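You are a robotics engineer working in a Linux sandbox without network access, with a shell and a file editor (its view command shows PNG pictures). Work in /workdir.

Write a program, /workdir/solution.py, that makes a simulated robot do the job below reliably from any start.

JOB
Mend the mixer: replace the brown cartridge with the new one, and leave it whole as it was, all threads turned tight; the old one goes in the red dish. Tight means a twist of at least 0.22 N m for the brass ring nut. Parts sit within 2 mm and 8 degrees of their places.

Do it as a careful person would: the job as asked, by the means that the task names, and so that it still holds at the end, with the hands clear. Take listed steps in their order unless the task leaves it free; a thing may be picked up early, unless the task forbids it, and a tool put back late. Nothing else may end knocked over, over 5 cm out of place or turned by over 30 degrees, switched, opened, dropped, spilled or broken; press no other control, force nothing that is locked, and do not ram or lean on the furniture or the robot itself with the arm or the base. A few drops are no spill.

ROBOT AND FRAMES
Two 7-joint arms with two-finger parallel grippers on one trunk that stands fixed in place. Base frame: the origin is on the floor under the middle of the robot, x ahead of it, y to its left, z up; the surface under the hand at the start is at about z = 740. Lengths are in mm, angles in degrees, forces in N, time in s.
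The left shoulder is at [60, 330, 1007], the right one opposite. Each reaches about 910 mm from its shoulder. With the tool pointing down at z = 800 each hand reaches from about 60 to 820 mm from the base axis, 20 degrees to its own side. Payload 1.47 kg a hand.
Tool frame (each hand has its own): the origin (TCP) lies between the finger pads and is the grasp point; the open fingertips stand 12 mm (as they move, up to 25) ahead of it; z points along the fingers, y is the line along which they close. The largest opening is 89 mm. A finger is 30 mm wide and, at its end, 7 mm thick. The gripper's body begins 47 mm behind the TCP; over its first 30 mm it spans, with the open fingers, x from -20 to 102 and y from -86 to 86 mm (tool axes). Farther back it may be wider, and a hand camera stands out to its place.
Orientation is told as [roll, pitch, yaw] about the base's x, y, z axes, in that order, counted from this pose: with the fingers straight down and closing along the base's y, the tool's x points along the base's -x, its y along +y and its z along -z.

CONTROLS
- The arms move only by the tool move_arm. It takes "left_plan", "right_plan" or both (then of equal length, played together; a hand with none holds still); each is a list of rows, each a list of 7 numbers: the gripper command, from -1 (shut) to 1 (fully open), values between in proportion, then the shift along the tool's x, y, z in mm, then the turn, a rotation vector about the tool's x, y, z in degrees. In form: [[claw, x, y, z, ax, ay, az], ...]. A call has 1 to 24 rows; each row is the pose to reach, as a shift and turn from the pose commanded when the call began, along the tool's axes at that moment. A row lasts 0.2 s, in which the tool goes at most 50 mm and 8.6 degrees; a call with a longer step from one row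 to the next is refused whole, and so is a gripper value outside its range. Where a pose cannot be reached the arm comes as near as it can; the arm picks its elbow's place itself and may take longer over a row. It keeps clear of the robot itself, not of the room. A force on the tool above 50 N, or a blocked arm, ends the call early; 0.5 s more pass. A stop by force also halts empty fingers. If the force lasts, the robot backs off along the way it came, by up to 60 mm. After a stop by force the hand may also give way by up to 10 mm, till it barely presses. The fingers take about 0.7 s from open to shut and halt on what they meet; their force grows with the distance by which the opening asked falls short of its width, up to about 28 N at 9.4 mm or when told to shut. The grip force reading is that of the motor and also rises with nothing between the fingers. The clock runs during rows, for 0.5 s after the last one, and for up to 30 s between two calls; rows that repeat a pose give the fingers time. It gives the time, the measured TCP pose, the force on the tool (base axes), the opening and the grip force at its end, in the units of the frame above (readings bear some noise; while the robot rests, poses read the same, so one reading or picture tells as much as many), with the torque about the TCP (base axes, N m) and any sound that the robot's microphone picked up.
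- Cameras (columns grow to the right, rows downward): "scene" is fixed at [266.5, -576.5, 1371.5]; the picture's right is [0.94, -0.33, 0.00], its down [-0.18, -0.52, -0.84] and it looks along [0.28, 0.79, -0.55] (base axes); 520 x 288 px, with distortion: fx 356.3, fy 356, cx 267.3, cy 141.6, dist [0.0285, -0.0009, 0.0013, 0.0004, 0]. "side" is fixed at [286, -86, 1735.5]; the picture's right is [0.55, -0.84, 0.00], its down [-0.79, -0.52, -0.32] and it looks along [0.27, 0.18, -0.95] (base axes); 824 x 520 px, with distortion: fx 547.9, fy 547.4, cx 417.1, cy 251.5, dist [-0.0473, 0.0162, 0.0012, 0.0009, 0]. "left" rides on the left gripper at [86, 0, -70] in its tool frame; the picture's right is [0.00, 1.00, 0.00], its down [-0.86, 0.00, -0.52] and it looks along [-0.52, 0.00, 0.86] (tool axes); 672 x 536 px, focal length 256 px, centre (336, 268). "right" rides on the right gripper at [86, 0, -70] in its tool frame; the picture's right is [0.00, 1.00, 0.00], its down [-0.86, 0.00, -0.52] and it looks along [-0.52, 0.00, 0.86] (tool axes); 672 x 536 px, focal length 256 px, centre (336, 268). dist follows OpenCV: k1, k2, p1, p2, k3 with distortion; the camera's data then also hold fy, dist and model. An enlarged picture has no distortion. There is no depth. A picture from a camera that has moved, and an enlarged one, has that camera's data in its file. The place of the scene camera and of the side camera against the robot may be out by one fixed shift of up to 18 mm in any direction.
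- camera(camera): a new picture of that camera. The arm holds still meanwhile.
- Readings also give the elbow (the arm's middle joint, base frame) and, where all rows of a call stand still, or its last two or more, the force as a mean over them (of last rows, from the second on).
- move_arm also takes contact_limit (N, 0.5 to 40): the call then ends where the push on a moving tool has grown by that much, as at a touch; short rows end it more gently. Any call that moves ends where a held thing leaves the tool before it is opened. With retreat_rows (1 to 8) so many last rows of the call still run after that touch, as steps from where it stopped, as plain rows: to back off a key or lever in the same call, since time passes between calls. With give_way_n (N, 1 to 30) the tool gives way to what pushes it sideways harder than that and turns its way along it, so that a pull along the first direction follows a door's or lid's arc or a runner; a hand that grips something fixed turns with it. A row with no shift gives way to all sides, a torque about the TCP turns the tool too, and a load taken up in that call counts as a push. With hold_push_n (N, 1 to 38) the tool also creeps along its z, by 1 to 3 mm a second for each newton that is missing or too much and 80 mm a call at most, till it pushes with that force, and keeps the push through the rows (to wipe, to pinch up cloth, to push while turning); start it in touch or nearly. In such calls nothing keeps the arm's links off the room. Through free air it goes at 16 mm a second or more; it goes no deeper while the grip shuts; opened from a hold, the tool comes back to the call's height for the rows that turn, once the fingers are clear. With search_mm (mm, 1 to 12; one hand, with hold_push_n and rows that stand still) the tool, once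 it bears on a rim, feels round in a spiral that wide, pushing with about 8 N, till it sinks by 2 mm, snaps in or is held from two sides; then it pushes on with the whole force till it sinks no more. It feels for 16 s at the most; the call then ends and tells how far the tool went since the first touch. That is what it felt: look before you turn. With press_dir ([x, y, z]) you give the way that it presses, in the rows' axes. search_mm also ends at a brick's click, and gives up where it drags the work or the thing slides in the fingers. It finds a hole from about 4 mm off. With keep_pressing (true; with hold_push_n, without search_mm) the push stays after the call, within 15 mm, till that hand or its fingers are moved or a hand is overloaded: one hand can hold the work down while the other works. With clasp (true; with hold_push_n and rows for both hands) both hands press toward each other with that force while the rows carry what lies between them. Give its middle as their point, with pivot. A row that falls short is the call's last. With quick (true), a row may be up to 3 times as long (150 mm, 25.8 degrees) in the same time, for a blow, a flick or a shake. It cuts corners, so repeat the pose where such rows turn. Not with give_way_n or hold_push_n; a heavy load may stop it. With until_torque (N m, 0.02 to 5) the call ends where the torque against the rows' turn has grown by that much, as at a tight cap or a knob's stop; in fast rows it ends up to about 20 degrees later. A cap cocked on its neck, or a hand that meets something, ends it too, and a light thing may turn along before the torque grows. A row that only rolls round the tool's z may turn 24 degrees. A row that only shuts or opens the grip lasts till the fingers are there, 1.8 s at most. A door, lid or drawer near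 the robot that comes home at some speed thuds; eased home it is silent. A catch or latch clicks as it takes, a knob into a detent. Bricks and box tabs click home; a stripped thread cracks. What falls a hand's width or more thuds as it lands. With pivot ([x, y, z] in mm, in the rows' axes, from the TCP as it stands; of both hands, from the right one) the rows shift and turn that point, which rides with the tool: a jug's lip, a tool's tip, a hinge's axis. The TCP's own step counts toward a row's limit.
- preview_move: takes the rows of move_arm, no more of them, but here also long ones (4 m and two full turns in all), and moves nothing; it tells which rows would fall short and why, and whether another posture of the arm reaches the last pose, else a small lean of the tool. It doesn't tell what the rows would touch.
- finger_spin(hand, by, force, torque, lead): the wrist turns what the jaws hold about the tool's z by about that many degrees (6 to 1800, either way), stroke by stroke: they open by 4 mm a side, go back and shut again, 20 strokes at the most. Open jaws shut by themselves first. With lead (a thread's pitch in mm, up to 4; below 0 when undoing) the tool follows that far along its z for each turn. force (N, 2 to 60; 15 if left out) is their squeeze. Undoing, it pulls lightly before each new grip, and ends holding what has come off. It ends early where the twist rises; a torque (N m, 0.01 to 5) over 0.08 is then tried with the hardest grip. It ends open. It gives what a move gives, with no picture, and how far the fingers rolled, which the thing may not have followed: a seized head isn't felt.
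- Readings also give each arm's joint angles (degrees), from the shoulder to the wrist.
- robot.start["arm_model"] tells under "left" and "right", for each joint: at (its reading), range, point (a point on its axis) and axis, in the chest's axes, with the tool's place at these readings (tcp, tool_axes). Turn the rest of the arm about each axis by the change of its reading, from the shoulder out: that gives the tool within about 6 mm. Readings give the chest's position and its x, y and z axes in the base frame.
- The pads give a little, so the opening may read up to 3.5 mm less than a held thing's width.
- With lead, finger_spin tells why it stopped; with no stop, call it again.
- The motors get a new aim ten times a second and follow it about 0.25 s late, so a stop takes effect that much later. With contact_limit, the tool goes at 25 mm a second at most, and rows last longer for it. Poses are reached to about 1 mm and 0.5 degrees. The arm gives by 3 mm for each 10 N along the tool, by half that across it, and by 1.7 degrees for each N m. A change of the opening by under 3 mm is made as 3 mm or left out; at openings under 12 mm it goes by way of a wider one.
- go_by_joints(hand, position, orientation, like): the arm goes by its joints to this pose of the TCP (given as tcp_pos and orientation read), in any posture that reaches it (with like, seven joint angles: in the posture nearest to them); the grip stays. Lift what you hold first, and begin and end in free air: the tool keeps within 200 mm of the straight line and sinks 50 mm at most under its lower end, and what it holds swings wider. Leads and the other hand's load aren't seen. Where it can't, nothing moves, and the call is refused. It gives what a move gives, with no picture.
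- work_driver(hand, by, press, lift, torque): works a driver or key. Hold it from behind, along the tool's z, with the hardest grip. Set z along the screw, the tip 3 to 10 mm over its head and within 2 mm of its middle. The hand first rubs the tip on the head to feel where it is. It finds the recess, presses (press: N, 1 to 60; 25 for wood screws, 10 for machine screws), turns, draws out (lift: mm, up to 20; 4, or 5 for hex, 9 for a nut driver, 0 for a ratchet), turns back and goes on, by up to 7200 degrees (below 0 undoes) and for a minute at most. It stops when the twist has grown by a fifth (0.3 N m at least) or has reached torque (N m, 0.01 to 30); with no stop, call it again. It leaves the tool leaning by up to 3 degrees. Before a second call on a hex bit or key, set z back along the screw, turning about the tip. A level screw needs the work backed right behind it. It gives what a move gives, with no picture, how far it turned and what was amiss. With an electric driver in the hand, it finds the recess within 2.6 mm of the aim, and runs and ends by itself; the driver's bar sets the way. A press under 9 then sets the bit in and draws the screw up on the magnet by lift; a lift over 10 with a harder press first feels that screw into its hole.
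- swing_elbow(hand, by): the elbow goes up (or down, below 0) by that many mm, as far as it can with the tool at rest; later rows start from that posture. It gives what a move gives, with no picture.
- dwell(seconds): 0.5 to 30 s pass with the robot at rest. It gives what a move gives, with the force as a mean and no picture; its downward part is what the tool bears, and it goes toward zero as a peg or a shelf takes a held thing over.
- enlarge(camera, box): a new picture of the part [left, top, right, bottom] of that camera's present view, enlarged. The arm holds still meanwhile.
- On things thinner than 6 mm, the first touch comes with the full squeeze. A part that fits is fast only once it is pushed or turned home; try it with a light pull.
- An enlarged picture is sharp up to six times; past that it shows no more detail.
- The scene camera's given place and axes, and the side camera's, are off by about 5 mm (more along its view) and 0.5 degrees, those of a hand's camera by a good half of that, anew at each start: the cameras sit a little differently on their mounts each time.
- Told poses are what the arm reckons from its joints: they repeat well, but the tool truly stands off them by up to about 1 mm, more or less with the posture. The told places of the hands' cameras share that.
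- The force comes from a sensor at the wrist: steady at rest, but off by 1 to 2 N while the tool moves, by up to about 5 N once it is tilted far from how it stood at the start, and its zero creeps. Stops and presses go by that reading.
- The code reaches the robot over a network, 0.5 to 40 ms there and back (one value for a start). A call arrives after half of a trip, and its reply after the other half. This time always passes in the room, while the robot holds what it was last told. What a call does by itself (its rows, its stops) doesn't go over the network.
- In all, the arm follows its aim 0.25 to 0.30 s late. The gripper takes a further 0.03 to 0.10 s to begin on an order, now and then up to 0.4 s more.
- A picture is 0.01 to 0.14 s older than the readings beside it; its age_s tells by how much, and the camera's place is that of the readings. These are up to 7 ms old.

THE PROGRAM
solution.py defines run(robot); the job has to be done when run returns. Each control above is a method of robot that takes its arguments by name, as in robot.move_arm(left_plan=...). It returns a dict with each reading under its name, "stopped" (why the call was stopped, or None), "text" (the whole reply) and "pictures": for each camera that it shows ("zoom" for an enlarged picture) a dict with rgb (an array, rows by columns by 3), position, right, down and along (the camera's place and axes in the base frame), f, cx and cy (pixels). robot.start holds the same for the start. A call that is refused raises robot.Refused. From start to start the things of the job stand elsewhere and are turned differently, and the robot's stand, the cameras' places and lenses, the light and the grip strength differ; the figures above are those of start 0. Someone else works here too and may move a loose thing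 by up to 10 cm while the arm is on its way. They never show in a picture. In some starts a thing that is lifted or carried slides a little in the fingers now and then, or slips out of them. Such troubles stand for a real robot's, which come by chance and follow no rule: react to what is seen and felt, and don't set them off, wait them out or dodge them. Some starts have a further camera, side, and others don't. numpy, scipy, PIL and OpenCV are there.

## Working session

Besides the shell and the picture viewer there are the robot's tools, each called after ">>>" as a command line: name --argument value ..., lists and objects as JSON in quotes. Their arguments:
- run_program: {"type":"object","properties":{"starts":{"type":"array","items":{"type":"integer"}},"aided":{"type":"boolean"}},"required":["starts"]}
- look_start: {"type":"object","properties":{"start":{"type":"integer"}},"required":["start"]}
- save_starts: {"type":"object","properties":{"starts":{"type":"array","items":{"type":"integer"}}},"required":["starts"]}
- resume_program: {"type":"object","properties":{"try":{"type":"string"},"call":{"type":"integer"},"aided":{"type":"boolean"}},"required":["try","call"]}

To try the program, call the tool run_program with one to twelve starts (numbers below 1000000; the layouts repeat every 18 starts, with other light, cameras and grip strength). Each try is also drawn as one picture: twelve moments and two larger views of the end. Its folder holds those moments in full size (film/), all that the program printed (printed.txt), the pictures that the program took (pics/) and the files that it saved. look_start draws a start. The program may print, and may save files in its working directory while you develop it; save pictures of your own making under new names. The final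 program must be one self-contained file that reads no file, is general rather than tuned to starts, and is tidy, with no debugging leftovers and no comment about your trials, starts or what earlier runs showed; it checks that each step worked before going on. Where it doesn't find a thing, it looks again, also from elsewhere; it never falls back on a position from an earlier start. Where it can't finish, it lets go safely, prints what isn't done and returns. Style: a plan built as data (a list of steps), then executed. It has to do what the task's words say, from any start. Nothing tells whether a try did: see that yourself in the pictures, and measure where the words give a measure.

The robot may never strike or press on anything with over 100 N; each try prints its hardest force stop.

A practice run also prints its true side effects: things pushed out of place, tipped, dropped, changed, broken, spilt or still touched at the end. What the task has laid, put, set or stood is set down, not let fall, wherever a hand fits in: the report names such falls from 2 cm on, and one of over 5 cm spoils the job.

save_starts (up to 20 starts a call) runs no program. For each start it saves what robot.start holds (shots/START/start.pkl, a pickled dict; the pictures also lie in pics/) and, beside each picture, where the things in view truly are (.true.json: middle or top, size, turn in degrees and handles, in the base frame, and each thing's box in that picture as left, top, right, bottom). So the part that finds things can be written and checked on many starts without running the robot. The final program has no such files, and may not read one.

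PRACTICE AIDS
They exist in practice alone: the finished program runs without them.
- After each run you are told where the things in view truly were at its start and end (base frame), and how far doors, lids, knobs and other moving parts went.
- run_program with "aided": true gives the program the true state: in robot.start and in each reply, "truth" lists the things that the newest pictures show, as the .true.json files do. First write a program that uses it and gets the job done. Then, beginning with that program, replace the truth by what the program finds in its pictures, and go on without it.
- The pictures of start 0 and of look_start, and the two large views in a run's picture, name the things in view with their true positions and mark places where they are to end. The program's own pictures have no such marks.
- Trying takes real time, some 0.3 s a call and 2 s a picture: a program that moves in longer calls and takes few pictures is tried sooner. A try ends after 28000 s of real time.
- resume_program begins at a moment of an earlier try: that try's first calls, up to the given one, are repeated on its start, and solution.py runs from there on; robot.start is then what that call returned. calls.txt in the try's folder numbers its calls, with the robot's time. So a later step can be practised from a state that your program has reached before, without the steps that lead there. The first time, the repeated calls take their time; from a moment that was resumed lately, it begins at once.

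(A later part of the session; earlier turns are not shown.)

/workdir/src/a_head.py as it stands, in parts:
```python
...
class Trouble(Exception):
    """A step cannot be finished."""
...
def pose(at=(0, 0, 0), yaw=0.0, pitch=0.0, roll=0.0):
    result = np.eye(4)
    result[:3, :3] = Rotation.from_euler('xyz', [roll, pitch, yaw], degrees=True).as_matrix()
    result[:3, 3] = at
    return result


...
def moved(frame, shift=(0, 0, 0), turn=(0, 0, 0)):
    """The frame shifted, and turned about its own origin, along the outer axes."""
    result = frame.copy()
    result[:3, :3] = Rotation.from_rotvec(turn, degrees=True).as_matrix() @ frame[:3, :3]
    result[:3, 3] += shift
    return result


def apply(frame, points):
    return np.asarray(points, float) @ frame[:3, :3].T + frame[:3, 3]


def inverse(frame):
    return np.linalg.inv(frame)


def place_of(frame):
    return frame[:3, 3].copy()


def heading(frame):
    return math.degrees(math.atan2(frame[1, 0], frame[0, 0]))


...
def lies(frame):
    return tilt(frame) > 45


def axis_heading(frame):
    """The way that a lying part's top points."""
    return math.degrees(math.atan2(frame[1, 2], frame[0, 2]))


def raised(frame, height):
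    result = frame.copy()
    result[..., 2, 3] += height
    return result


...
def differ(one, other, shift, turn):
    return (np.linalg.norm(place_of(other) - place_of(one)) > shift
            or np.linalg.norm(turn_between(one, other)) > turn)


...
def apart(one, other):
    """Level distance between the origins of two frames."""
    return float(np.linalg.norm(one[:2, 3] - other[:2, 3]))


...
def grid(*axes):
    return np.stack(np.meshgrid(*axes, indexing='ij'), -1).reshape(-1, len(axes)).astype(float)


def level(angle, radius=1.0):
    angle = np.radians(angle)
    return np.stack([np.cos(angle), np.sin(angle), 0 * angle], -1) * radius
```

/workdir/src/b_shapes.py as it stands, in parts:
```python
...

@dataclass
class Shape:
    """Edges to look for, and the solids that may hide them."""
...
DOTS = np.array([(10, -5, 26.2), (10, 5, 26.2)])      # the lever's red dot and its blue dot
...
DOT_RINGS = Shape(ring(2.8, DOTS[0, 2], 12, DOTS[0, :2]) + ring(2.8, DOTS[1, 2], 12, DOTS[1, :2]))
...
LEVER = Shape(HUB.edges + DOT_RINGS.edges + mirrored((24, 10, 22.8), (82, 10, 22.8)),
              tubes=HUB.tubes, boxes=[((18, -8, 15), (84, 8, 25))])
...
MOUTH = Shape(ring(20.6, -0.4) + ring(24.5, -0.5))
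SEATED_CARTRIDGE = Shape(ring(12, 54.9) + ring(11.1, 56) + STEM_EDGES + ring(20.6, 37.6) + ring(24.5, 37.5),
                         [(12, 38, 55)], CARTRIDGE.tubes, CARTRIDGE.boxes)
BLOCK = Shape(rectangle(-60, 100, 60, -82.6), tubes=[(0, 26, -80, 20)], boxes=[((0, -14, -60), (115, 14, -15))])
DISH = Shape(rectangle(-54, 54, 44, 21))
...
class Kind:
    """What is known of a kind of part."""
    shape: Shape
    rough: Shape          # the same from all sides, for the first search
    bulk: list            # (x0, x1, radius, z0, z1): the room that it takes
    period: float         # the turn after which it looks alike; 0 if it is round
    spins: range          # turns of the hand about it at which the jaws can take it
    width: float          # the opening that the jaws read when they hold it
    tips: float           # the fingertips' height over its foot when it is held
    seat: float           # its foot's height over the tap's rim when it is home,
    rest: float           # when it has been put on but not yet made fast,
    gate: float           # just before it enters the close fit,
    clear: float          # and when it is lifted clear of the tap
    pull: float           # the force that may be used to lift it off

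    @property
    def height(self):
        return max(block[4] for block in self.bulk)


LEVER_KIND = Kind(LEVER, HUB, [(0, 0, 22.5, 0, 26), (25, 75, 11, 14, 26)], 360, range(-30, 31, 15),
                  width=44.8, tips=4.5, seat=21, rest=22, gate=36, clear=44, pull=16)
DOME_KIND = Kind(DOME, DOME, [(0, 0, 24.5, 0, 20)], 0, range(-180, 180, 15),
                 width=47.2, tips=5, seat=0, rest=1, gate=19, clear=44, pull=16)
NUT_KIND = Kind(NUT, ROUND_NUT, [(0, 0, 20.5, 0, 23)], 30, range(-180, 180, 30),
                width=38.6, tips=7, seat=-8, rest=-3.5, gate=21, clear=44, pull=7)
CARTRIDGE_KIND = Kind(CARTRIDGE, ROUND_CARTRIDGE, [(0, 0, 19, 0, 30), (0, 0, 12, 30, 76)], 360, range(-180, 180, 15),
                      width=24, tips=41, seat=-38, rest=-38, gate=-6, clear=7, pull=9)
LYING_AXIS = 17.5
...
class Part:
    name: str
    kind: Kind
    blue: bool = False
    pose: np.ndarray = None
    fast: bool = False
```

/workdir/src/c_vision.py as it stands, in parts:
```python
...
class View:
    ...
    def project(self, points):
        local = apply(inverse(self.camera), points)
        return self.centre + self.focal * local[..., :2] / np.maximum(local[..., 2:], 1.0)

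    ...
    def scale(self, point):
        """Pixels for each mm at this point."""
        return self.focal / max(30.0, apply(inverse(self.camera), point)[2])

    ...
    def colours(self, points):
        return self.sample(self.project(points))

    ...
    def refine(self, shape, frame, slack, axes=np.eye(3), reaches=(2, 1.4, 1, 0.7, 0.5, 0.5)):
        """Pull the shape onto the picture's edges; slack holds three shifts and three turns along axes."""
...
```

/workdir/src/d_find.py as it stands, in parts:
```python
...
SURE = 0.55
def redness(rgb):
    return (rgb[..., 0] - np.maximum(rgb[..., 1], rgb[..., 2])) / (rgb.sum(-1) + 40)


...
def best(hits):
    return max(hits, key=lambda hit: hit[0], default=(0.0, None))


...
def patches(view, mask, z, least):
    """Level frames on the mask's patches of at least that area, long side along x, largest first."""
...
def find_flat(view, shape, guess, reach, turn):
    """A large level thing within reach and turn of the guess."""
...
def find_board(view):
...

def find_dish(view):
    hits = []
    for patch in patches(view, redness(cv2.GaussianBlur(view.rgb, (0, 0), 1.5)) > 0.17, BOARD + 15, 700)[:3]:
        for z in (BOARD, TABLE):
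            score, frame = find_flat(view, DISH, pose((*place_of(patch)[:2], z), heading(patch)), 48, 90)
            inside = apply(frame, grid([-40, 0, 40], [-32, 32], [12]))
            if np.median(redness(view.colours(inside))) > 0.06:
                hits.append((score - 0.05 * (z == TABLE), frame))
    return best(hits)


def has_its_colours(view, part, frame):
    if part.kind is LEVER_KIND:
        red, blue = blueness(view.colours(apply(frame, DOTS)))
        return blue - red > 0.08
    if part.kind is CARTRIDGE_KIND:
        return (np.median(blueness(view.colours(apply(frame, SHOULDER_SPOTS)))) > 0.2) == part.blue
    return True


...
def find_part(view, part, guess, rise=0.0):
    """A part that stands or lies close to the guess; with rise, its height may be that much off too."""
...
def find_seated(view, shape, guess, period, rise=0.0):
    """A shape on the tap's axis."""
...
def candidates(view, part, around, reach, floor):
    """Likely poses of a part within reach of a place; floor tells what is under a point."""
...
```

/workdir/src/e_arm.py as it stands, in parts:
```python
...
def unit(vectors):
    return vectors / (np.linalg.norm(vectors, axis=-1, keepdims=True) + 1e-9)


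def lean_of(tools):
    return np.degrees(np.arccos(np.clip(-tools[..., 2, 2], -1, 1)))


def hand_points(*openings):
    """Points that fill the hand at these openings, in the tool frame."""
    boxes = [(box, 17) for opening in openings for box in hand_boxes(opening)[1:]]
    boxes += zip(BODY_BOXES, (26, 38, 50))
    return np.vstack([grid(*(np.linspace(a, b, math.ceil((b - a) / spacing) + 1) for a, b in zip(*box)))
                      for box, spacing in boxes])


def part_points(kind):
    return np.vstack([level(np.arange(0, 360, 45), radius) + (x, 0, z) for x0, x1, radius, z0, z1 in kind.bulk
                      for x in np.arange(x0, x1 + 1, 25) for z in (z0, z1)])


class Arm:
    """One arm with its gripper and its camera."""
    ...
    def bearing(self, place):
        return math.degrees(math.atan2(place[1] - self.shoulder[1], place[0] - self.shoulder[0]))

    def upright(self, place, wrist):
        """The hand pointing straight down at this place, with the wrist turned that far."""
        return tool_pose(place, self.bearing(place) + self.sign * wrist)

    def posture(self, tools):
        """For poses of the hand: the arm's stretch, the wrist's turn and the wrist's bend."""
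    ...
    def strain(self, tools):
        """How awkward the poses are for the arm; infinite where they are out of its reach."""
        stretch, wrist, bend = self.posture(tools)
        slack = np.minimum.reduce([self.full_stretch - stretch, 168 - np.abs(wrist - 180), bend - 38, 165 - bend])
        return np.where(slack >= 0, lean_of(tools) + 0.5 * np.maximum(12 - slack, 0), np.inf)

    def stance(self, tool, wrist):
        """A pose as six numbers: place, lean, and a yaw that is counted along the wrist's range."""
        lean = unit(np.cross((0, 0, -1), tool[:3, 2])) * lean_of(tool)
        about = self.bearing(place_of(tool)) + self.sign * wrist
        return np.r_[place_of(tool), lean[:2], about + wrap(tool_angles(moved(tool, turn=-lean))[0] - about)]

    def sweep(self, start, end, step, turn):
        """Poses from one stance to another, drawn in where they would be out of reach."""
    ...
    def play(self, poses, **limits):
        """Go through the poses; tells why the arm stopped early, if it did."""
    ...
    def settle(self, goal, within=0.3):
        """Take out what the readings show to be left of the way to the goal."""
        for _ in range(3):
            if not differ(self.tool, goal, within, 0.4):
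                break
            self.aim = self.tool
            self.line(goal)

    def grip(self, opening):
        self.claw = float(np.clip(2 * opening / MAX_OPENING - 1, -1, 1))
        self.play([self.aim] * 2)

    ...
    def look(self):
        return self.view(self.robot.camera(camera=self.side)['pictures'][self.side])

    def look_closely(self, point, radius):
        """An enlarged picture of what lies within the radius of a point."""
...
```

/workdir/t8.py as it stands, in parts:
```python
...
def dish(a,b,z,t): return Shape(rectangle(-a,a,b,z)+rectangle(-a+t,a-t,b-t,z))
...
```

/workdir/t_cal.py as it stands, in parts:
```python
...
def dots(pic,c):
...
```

```bash
cd /workdir; python - <<'E'
s=open('src/b_shapes.py').read()
s=s.replace("""    tips: float           # the fingertips' height over its foot when it is held
""","""    tips: float           # the fingertips' height over its foot when it is held,
    lowest: float         # and the least height of their corners
""")
s=s.replace("width=44.8, tips=4.5, seat","width=44.8, tips=4.5, lowest=2.5, seat").replace("width=47.2, tips=5, seat","width=47.2, tips=5, lowest=2.5, seat").replace("width=38.6, tips=7, seat","width=38.6, tips=7, lowest=2.5, seat").replace("width=24, tips=41, seat","width=24, tips=41, lowest=32, seat")
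s=s.replace("""    fast: bool = False
""","""    fast: bool = False    # snapped on or screwed tight
""")
s=s.replace("@dataclass\nclass Part","@dataclass(eq=False)\nclass Part").replace("@dataclass\nclass Kind","@dataclass(eq=False)\nclass Kind")
open('src/b_shapes.py','w').write(s)
s=open('src/d_find.py').read()
a=s.index('def find_dish');b=s.index('def has_its_colours')
s=s[:a]+'''def find_dish(view, floor):
    hits = []
    for patch in patches(view, redness(cv2.GaussianBlur(view.rgb, (0, 0), 1.5)) > 0.17, BOARD + 15, 700)[:3]:
        guess = pose((*place_of(patch)[:2], min(floor(place_of(patch)), BOARD)), heading(patch))
        score, frame = find_flat(view, DISH, guess, 48, 90)
        if np.median(redness(view.colours(apply(frame, grid([-40, 0, 40], [-32, 32], [12]))))) > 0.06:
            hits.append((score, frame))
    return best(hits)


'''+s[b:]
open('src/d_find.py','w').write(s)
s=open('src/e_arm.py').read()
s=s.replace('''    def stance(self, tool, wrist):
        """A pose as six numbers: place, lean, and a yaw that is counted along the wrist's range."""
        lean = unit(np.cross((0, 0, -1), tool[:3, 2])) * lean_of(tool)
''','''    def stance(self, tool, wrist=None):
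        """A pose as six numbers: place, lean, and a yaw that is counted along the wrist's range."""
        lean = unit(np.cross((0, 0, -1), tool[:3, 2])) * lean_of(tool)
        wrist = self.posture(tool)[1] if wrist is None else wrist
''').replace("168 - np.abs(wrist - 180)","165 - np.abs(wrist - 180)")
open('src/e_arm.py','w').write(s)
E
cat > src/f_room.py <<'E'
# ---------------------------------------------------------------- the room

@dataclass
class Prism:
    """A rounded rectangle that is solid from the floor up to its top."""
    frame: np.ndarray
    x0: float
    x1: float
    half_width: float
    radius: float
    top: float

    def aside(self, points):
        x, y, _ = np.moveaxis(apply(inverse(self.frame), points), -1, 0)
        along, across = np.maximum(self.x0 - x, x - self.x1), np.abs(y) - self.half_width
        return np.hypot(np.maximum(along, 0), np.maximum(across, 0)) - self.radius

    def gap(self, points):
        return np.maximum(self.aside(points), points[..., 2] - self.top)


def footing(frame):
    """A level frame under a part's foot; x runs along the part if it lies."""
    if lies(frame):
        return pose(place_of(frame) - (0, 0, LYING_AXIS), axis_heading(frame))
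    return pose(place_of(frame), heading(frame))


def carried(frames, points):
    """The points in the room for each of the frames that they ride on."""
    return np.einsum('nij,pj->npi', frames[:, :3, :3], points) + frames[:, None, :3, 3]


class Room:
    """Where the things are."""

    def __init__(self):
        self.board = self.tap = self.dish = None
        self.parts = {'lever': Part('lever', LEVER_KIND, fast=True),
                      'dome': Part('dome', DOME_KIND, fast=True),
                      'nut': Part('ring nut', NUT_KIND, fast=True),
                      'old': Part('old cartridge', CARTRIDGE_KIND),
                      'new': Part('new cartridge', CARTRIDGE_KIND, blue=True)}

    def over_tap(self, frame):
        return frame is not None and apart(frame, self.tap) < 6 and not lies(frame)

    def stack(self):
        """The parts on the tap, from the bottom up."""
        return sorted((part for part in self.parts.values() if self.over_tap(part.pose)),
                      key=lambda part: part.kind.seat)

    def move_tap(self, frame):
        for part in self.stack():
            part.pose = frame @ inverse(self.tap) @ part.pose
        self.tap = frame

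    def in_dish(self, part):
        if part.pose is None:
            return False
        x, y, _ = apply(inverse(self.dish) @ part.pose, (0, 0, 20))
        return abs(x) < 34 and abs(y) < 24

    def surfaces(self):
        """What a part can stand on, from the bottom up."""
        found = [Prism(self.board, -105, 105, 270, 0, BOARD), Prism(self.tap, -60, 100, 60, 0, BLOCK_TOP)]
        if self.dish is not None:
            found.insert(1, Prism(self.dish, -50, 50, 40, 0, self.dish[2, 3] + DISH_FLOOR - BOARD))
        return found

    def floor(self, points):
        heights = np.full(np.shape(points)[:-1], TABLE)
        for surface in self.surfaces():
            heights = np.where(surface.aside(points) <= 0, surface.top, heights)
        return heights

    def floor_gap(self, points):
        """How far the points are from the table, the other surfaces and the tap's rim."""
        gaps = [surface.gap(points) for surface in self.surfaces() + [Prism(self.tap, 0, 0, 0, 25, RIM)]]
        return np.minimum.reduce([gap + (points[..., 2] - TABLE) * (gap == 0) for gap in gaps]
                                 + [points[..., 2] - TABLE]) - 0.5

    def things(self, without, at_tap):
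        found = [Prism(self.tap, 20, 105, 0, 14, RIM - 15), Prism(self.tap, -60, 100, 60, 0, BLOCK_TOP - 5)]
        if not at_tap:
            found.append(Prism(self.tap, 0, 0, 0, 26, RIM))
        if self.dish is not None:
            for yaw, half, out in ((0, 54, 44), (90, 44, 54), (180, 54, 44), (270, 44, 54)):
                wall = self.dish @ pose(yaw=yaw) @ pose((0, out, 0))
                found.append(Prism(wall, -half, half, 0, 1, self.dish[2, 3] + 22))
        for part in self.parts.values():
            if part is without or part.pose is None or at_tap and self.over_tap(part.pose):
                continue
            foot = footing(part.pose)
            for x0, x1, radius, z0, z1 in part.kind.bulk:
                if lies(part.pose):
                    found.append(Prism(foot, z0 + 8, z1 - 8, 0, radius + 2, foot[2, 3] + LYING_AXIS + radius))
                else:
                    found.append(Prism(foot, x0, x1, 0, radius, foot[2, 3] + z1))
        return found

    def leaflet_gap(self, points):
        """The leaflet leans back; it stands behind the board and behind every loose part."""
        back = inverse(self.tap)
        foot = min([-150] + [apply(back @ part.pose, part_points(part.kind))[:, 0].min()
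                             for part in self.parts.values() if part.pose is not None])
        return (apply(back, points)[..., 0] - foot) * 0.87 + (points[..., 2] - TABLE) * 0.5

    def thing_gap(self, points, without=None, at_tap=False):
        """How far the points are from everything that must not be touched, less a margin."""
        gaps = [thing.gap(points) for thing in self.things(without, at_tap)]
        return np.minimum.reduce(gaps + [self.leaflet_gap(points)]) - 5

    def gaps(self, tools, points, without=None):
        """The room that is left round points that ride on the hand, for each of its poses."""
        points = carried(np.array(tools), points)
        return np.minimum(self.floor_gap(points), self.thing_gap(points, without)).min(-1)

    def free_spots(self, part, frames):
        """The frames at which the part would be clear of the rest, as (cost, frame), best first."""
        frames = np.array(frames)
        gaps = self.thing_gap(carried(frames, part_points(part.kind)) * (1, 1, 0) + (0, 0, BOARD), part).min(-1)
        spots = [(max(45 - gap, 0) + 0.05 * apart(frame, self.tap), frame)
                 for gap, frame in zip(gaps, frames) if gap > 10]
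        return sorted(spots, key=lambda spot: spot[0])


E
cat > src/g_hands.py <<'E'
# ---------------------------------------------------------------- moving and looking

SPREAD = 22.0             # how much wider than a part the jaws open
LIFT = 35.0               # how high a part is lifted off the table before it is carried
DOT_VIEWS = [((0, 0, 83), 25), ((0, 0, 83), 115), ((0, 0, 83), 205), ((0, 0, 83), 295),
             ((-60, 40, 123), 205), ((-60, 40, 123), 115)]


def fit_mount(sightings, dots):
    """The camera's pose on the hand and the dots' places that agree best with the dots' pixels."""
    def misses(values):
        found = []
        for view, pixels in sightings:
            view.mount = moved(CAMERA_MOUNT, values[:3], values[3:6])
            found.append((view.project(dots + np.c_[values[6:].reshape(2, 2), (0, 0)]) - pixels) / view.scale(dots[0]))
        return np.r_[np.ravel(found) / 0.2, values[:3] / 2.5, values[3:6] / 0.3]

    fit = least_squares(misses, np.zeros(10), loss='soft_l1', f_scale=2)
    return moved(CAMERA_MOUNT, fit.x[:3], fit.x[3:6]), fit.x[6:].reshape(2, 2).mean(0), np.abs(fit.fun).max()


class Scout:
    """Brings the hands where they are wanted and finds things with their cameras."""

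    def __init__(self, robot):
        self.robot = robot
        self.left, self.right = self.arms = Arm(robot, 'left'), Arm(robot, 'right')
        self.room = Room()

    def bulk(self, arm, *openings):
        points = hand_points(arm.opening, *openings)
        return np.vstack([points, apply(arm.hold, part_points(arm.held.kind))]) if arm.held else points

    def route(self, arm, goal, points):
        """The corners of the lowest way up, across and down that is clear of everything."""
        start, end = arm.stance(arm.aim, arm.wrist), arm.stance(goal)
        if self.room.tap is None:
            return [start, end]
        least = self.room.gaps([arm.aim, goal], points, arm.held).min()
        ways = []
        for height, inward in itertools.product(max(start[2], end[2]) + np.arange(0, 200, 20), (0, 90)):
            up, down = (np.r_[stance[:2], height, stance[3:]] for stance in (start, end))
            middle = (up + down) / 2
            middle[:3] -= level(arm.bearing(middle), inward)
            corners = [start, up, middle, down, end]
            gaps = [self.room.gaps([arm.aim] * (leg == 0) + arm.sweep(*corners[leg:leg + 2], 12, 6), points, arm.held)
                    for leg in range(4)]
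            across = min(gaps[1].min(), gaps[2].min())
            ways.append((min(across - 10, min(gaps[0].min(), gaps[3].min()) - min(least, 0) + 2), corners))
            if ways[-1][0] >= 0:
                break
        spare, corners = best(ways)
        if spare < -10:
            raise Trouble('there is no clear way for the hand')
        return corners

    def travel(self, arm, goal, opening=None):
        """Go to the goal through free air; the other hand makes room first."""
        other = self.right if arm is self.left else self.left
        if goal is not arm.rest and apart(other.aim, other.rest) > 20:
            self.travel(other, other.rest)
        corners = self.route(arm, goal, self.bulk(arm, opening or arm.opening))
        if opening:
            arm.claw = 2 * opening / MAX_OPENING - 1
        legs = [arm.sweep(start, end, 36, 7.5) for start, end in zip(corners, corners[1:])
                if np.abs(end - start).max() > 0.05]
        stopped = arm.play([tool for leg in legs for tool in leg + leg[-1:]] or [goal])
        self.check_hold(arm)
        if stopped:
            raise Trouble(f'the {arm.side} hand was stopped on its way')
        if differ(arm.tool, goal, 2.5, 1.2):
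            arm.settle(goal)
        if differ(arm.tool, goal, 3, 2):
            arm.aim, arm.full_stretch = arm.tool, arm.full_stretch - 3
            raise Trouble(f'the {arm.side} hand fell short')

    def check_hold(self, arm):
        """Notice a part that has left the fingers."""
        if arm.held and arm.opening < arm.held.kind.width - 8:
            arm.grip(0)
        if arm.held and arm.opening < arm.held.kind.width - 8:
            part, arm.held = arm.held, None
            part.lost = place_of(arm.tool @ arm.hold)
            raise Trouble(f'the {part.name} slipped out of the fingers')

    def lookout(self, point, wrist):
        """An arm, and a pose from which its camera sees the point past the fingers."""
        points = hand_points(MAX_OPENING)
        for arm in self.arms:
            outward = level(arm.bearing(point) - 90)
            tools = [moved(arm.upright(point, wrist), turn=outward * lean) @ pose((0, 0, -distance))
                     for lean in range(0, 41, 8) for distance in (190, 230)]
            for tool, strain, gap in zip(tools, arm.strain(np.array(tools)), self.room.gaps(tools, points)):
                if np.isfinite(strain) and gap > 15:
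                    return arm, tool
        return None

    def overviews(self, places):
        """Arms that look at the places, each from several sides in turn, nearest guesses first."""
        sides = (30, 120, 300, 210)
        order = sorted(itertools.product(range(len(places)), range(len(sides))), key=sum)
        for place, side in order:
            point = np.r_[places[place][:2], BOARD + 20]
            found = self.lookout(point, sides[side])
            if found:
                self.travel(*found, MAX_OPENING)
                yield found[0], point

    def round_the_tap(self):
        return list(apply(self.room.tap, [(-20, 160, 0), (20, -160, 0), (140, 0, 0), (0, 320, 0)]))

    def find_work(self):
        """Find the board, and on it the tap."""
        views = [arm.view(self.robot.start['pictures'][arm.side]) for arm in self.arms]
        score, board = best(find_board(view) for view in views)
        self.travel(self.right, self.right.rest)
        for place in ((450, 150, 1130), (450, -50, 1130), (450, 350, 1130), (600, 150, 1080)):
            if score > SURE:
                break
            self.travel(self.left, self.left.upright(place, 25))
            score, board = find_board(self.left.look())
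        if score < SURE:
            raise Trouble('the work board is not to be seen')
        room = self.room
        room.board, room.tap = board, board @ pose((-22, 0, RIM - BOARD))
        for key in ('lever', 'dome', 'nut', 'old'):
            room.parts[key].pose = raised(room.tap, room.parts[key].kind.seat)
        self.find_tap()

    def find_tap(self):
        """Find the tap's block from some way off."""
        for arm, _ in self.overviews([place_of(self.room.tap)]):
            score, frame = find_flat(arm.look(), BLOCK, self.room.tap, 120, 24)
            if score > 0.65:
                return self.room.move_tap(frame)
        raise Trouble('the tap is not to be seen')

    def calibrate(self):
        """Measure how the left camera sits on its hand, from several views of the lever's dots."""
        arm, room, lever = self.left, self.room, self.room.parts['lever']
        sightings = []
        for shift, wrist in DOT_VIEWS:
            self.travel(arm, arm.upright(place_of(room.tap) + shift, wrist), MAX_OPENING)
            view = arm.look_closely(apply(lever.pose, (0, 0, 26)), 36)
            score, frame = find_seated(view, LEVER, lever.pose, 360, rise=4, reach=12)
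            if score > SURE:
                frame = view.refine(DOT_RINGS, frame, (5, 5, 0.01, 0.01, 0.01, 5), reaches=(1, 0.7, 0.5, 0.5))
                sightings.append((view, view.project(apply(frame, DOTS))))
                arm.mount, shift, worst = fit_mount(sightings, apply(lever.pose, DOTS))
                room.move_tap(moved(room.tap, (*shift, 0)))
        if len(sightings) < 4 or worst > 4:
            self.find_tap()
            raise Trouble('the views of the lever do not agree')

    def over_tap(self, wrist=None):
        """The left hand upright over the tap, turned as it is now unless told otherwise."""
        wrist = np.clip(self.left.posture(self.left.aim)[1], 25, 335) if wrist is None else wrist
        return self.left.upright(place_of(self.room.tap) + (0, 0, 83), wrist)

    def inspect_tap(self, wrist=25):
        """Measure the tap from above with an empty hand; gives the pose of what is uppermost on it."""
        arm, room = self.left, self.room
        for _ in range(3):
            self.travel(arm, self.over_tap(wrist), MAX_OPENING)
            score, block = find_flat(arm.look(), BLOCK, room.tap, 12, 6)
            if score < 0.6:
                self.find_tap()
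                continue
            room.move_tap(block)
            top = room.stack()[-1] if room.stack() else None
            shape, guess, period = MOUTH, room.tap, 0
            if top:
                shape = SEATED_CARTRIDGE if top.kind is CARTRIDGE_KIND else top.kind.shape
                guess, period = top.pose, top.kind.period
            view = arm.look_closely(place_of(room.tap) + (0, 0, 28 if top else 0), 38)
            rise = 3 if top and top.kind is NUT_KIND else 0
            score, frame = find_seated(view, shape, guess, period, rise)
            if score < SURE or top and not has_its_colours(view, top, frame, seated=True):
                raise Trouble(f'the {top.name if top else "mouth"} is not seen in its place on the tap')
            room.move_tap(pose((*frame[:2, 3], RIM), heading(block)))
            if top:
                top.pose = frame
            if apart(arm.tool, room.tap) < 4:
                return view
        raise Trouble('the tap does not keep its place')

    def see(self, arm, part, guess):
        """A close look for a part at a guessed pose; gives a score and its pose."""
        middle = apply(guess, (0, 0, part.kind.height / 2))
        return find_part(arm.look_closely(middle, 52), part, guess)

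    def search(self, part):
        """Look for a part that is not where it was thought to be."""
        room = self.room
        last = [] if part.lost is None else [part.lost]
        part.pose = None
        if last and np.linalg.norm((part.lost - place_of(room.tap))[:2]) < 40 and self.fell_on_tap(part):
            return
        for arm, point in self.overviews(last + self.round_the_tap()):
            guesses = candidates(arm.look(), part, pose(point, heading(room.tap)), 120, room.floor)
            score, frame = best(self.see(arm, part, guess) for guess in guesses)
            if score > SURE:
                part.pose = frame
                return
        raise Trouble(f'the {part.name} is not to be seen')

    def fell_on_tap(self, part):
        part.pose = raised(self.room.tap, part.kind.rest)
        try:
            self.inspect_tap()
        except Trouble:
            part.pose = None
        return part.pose is not None

    def find_dish(self):
        room = self.room
        last = [] if room.dish is None else [place_of(room.dish)]
        for arm, _ in self.overviews(last + [apply(room.tap, (40, 200, 0))] + self.round_the_tap()[1:]):
            if self.see_dish(arm):
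                return
        raise Trouble('the red dish is not to be seen')

    def see_dish(self, arm):
        score, frame = find_dish(arm.look(), Prism(self.room.board, -105, 105, 270, 0, BOARD))
        if score > SURE:
            self.room.dish = frame
        return score > SURE


E
```

```text
(no output)
```

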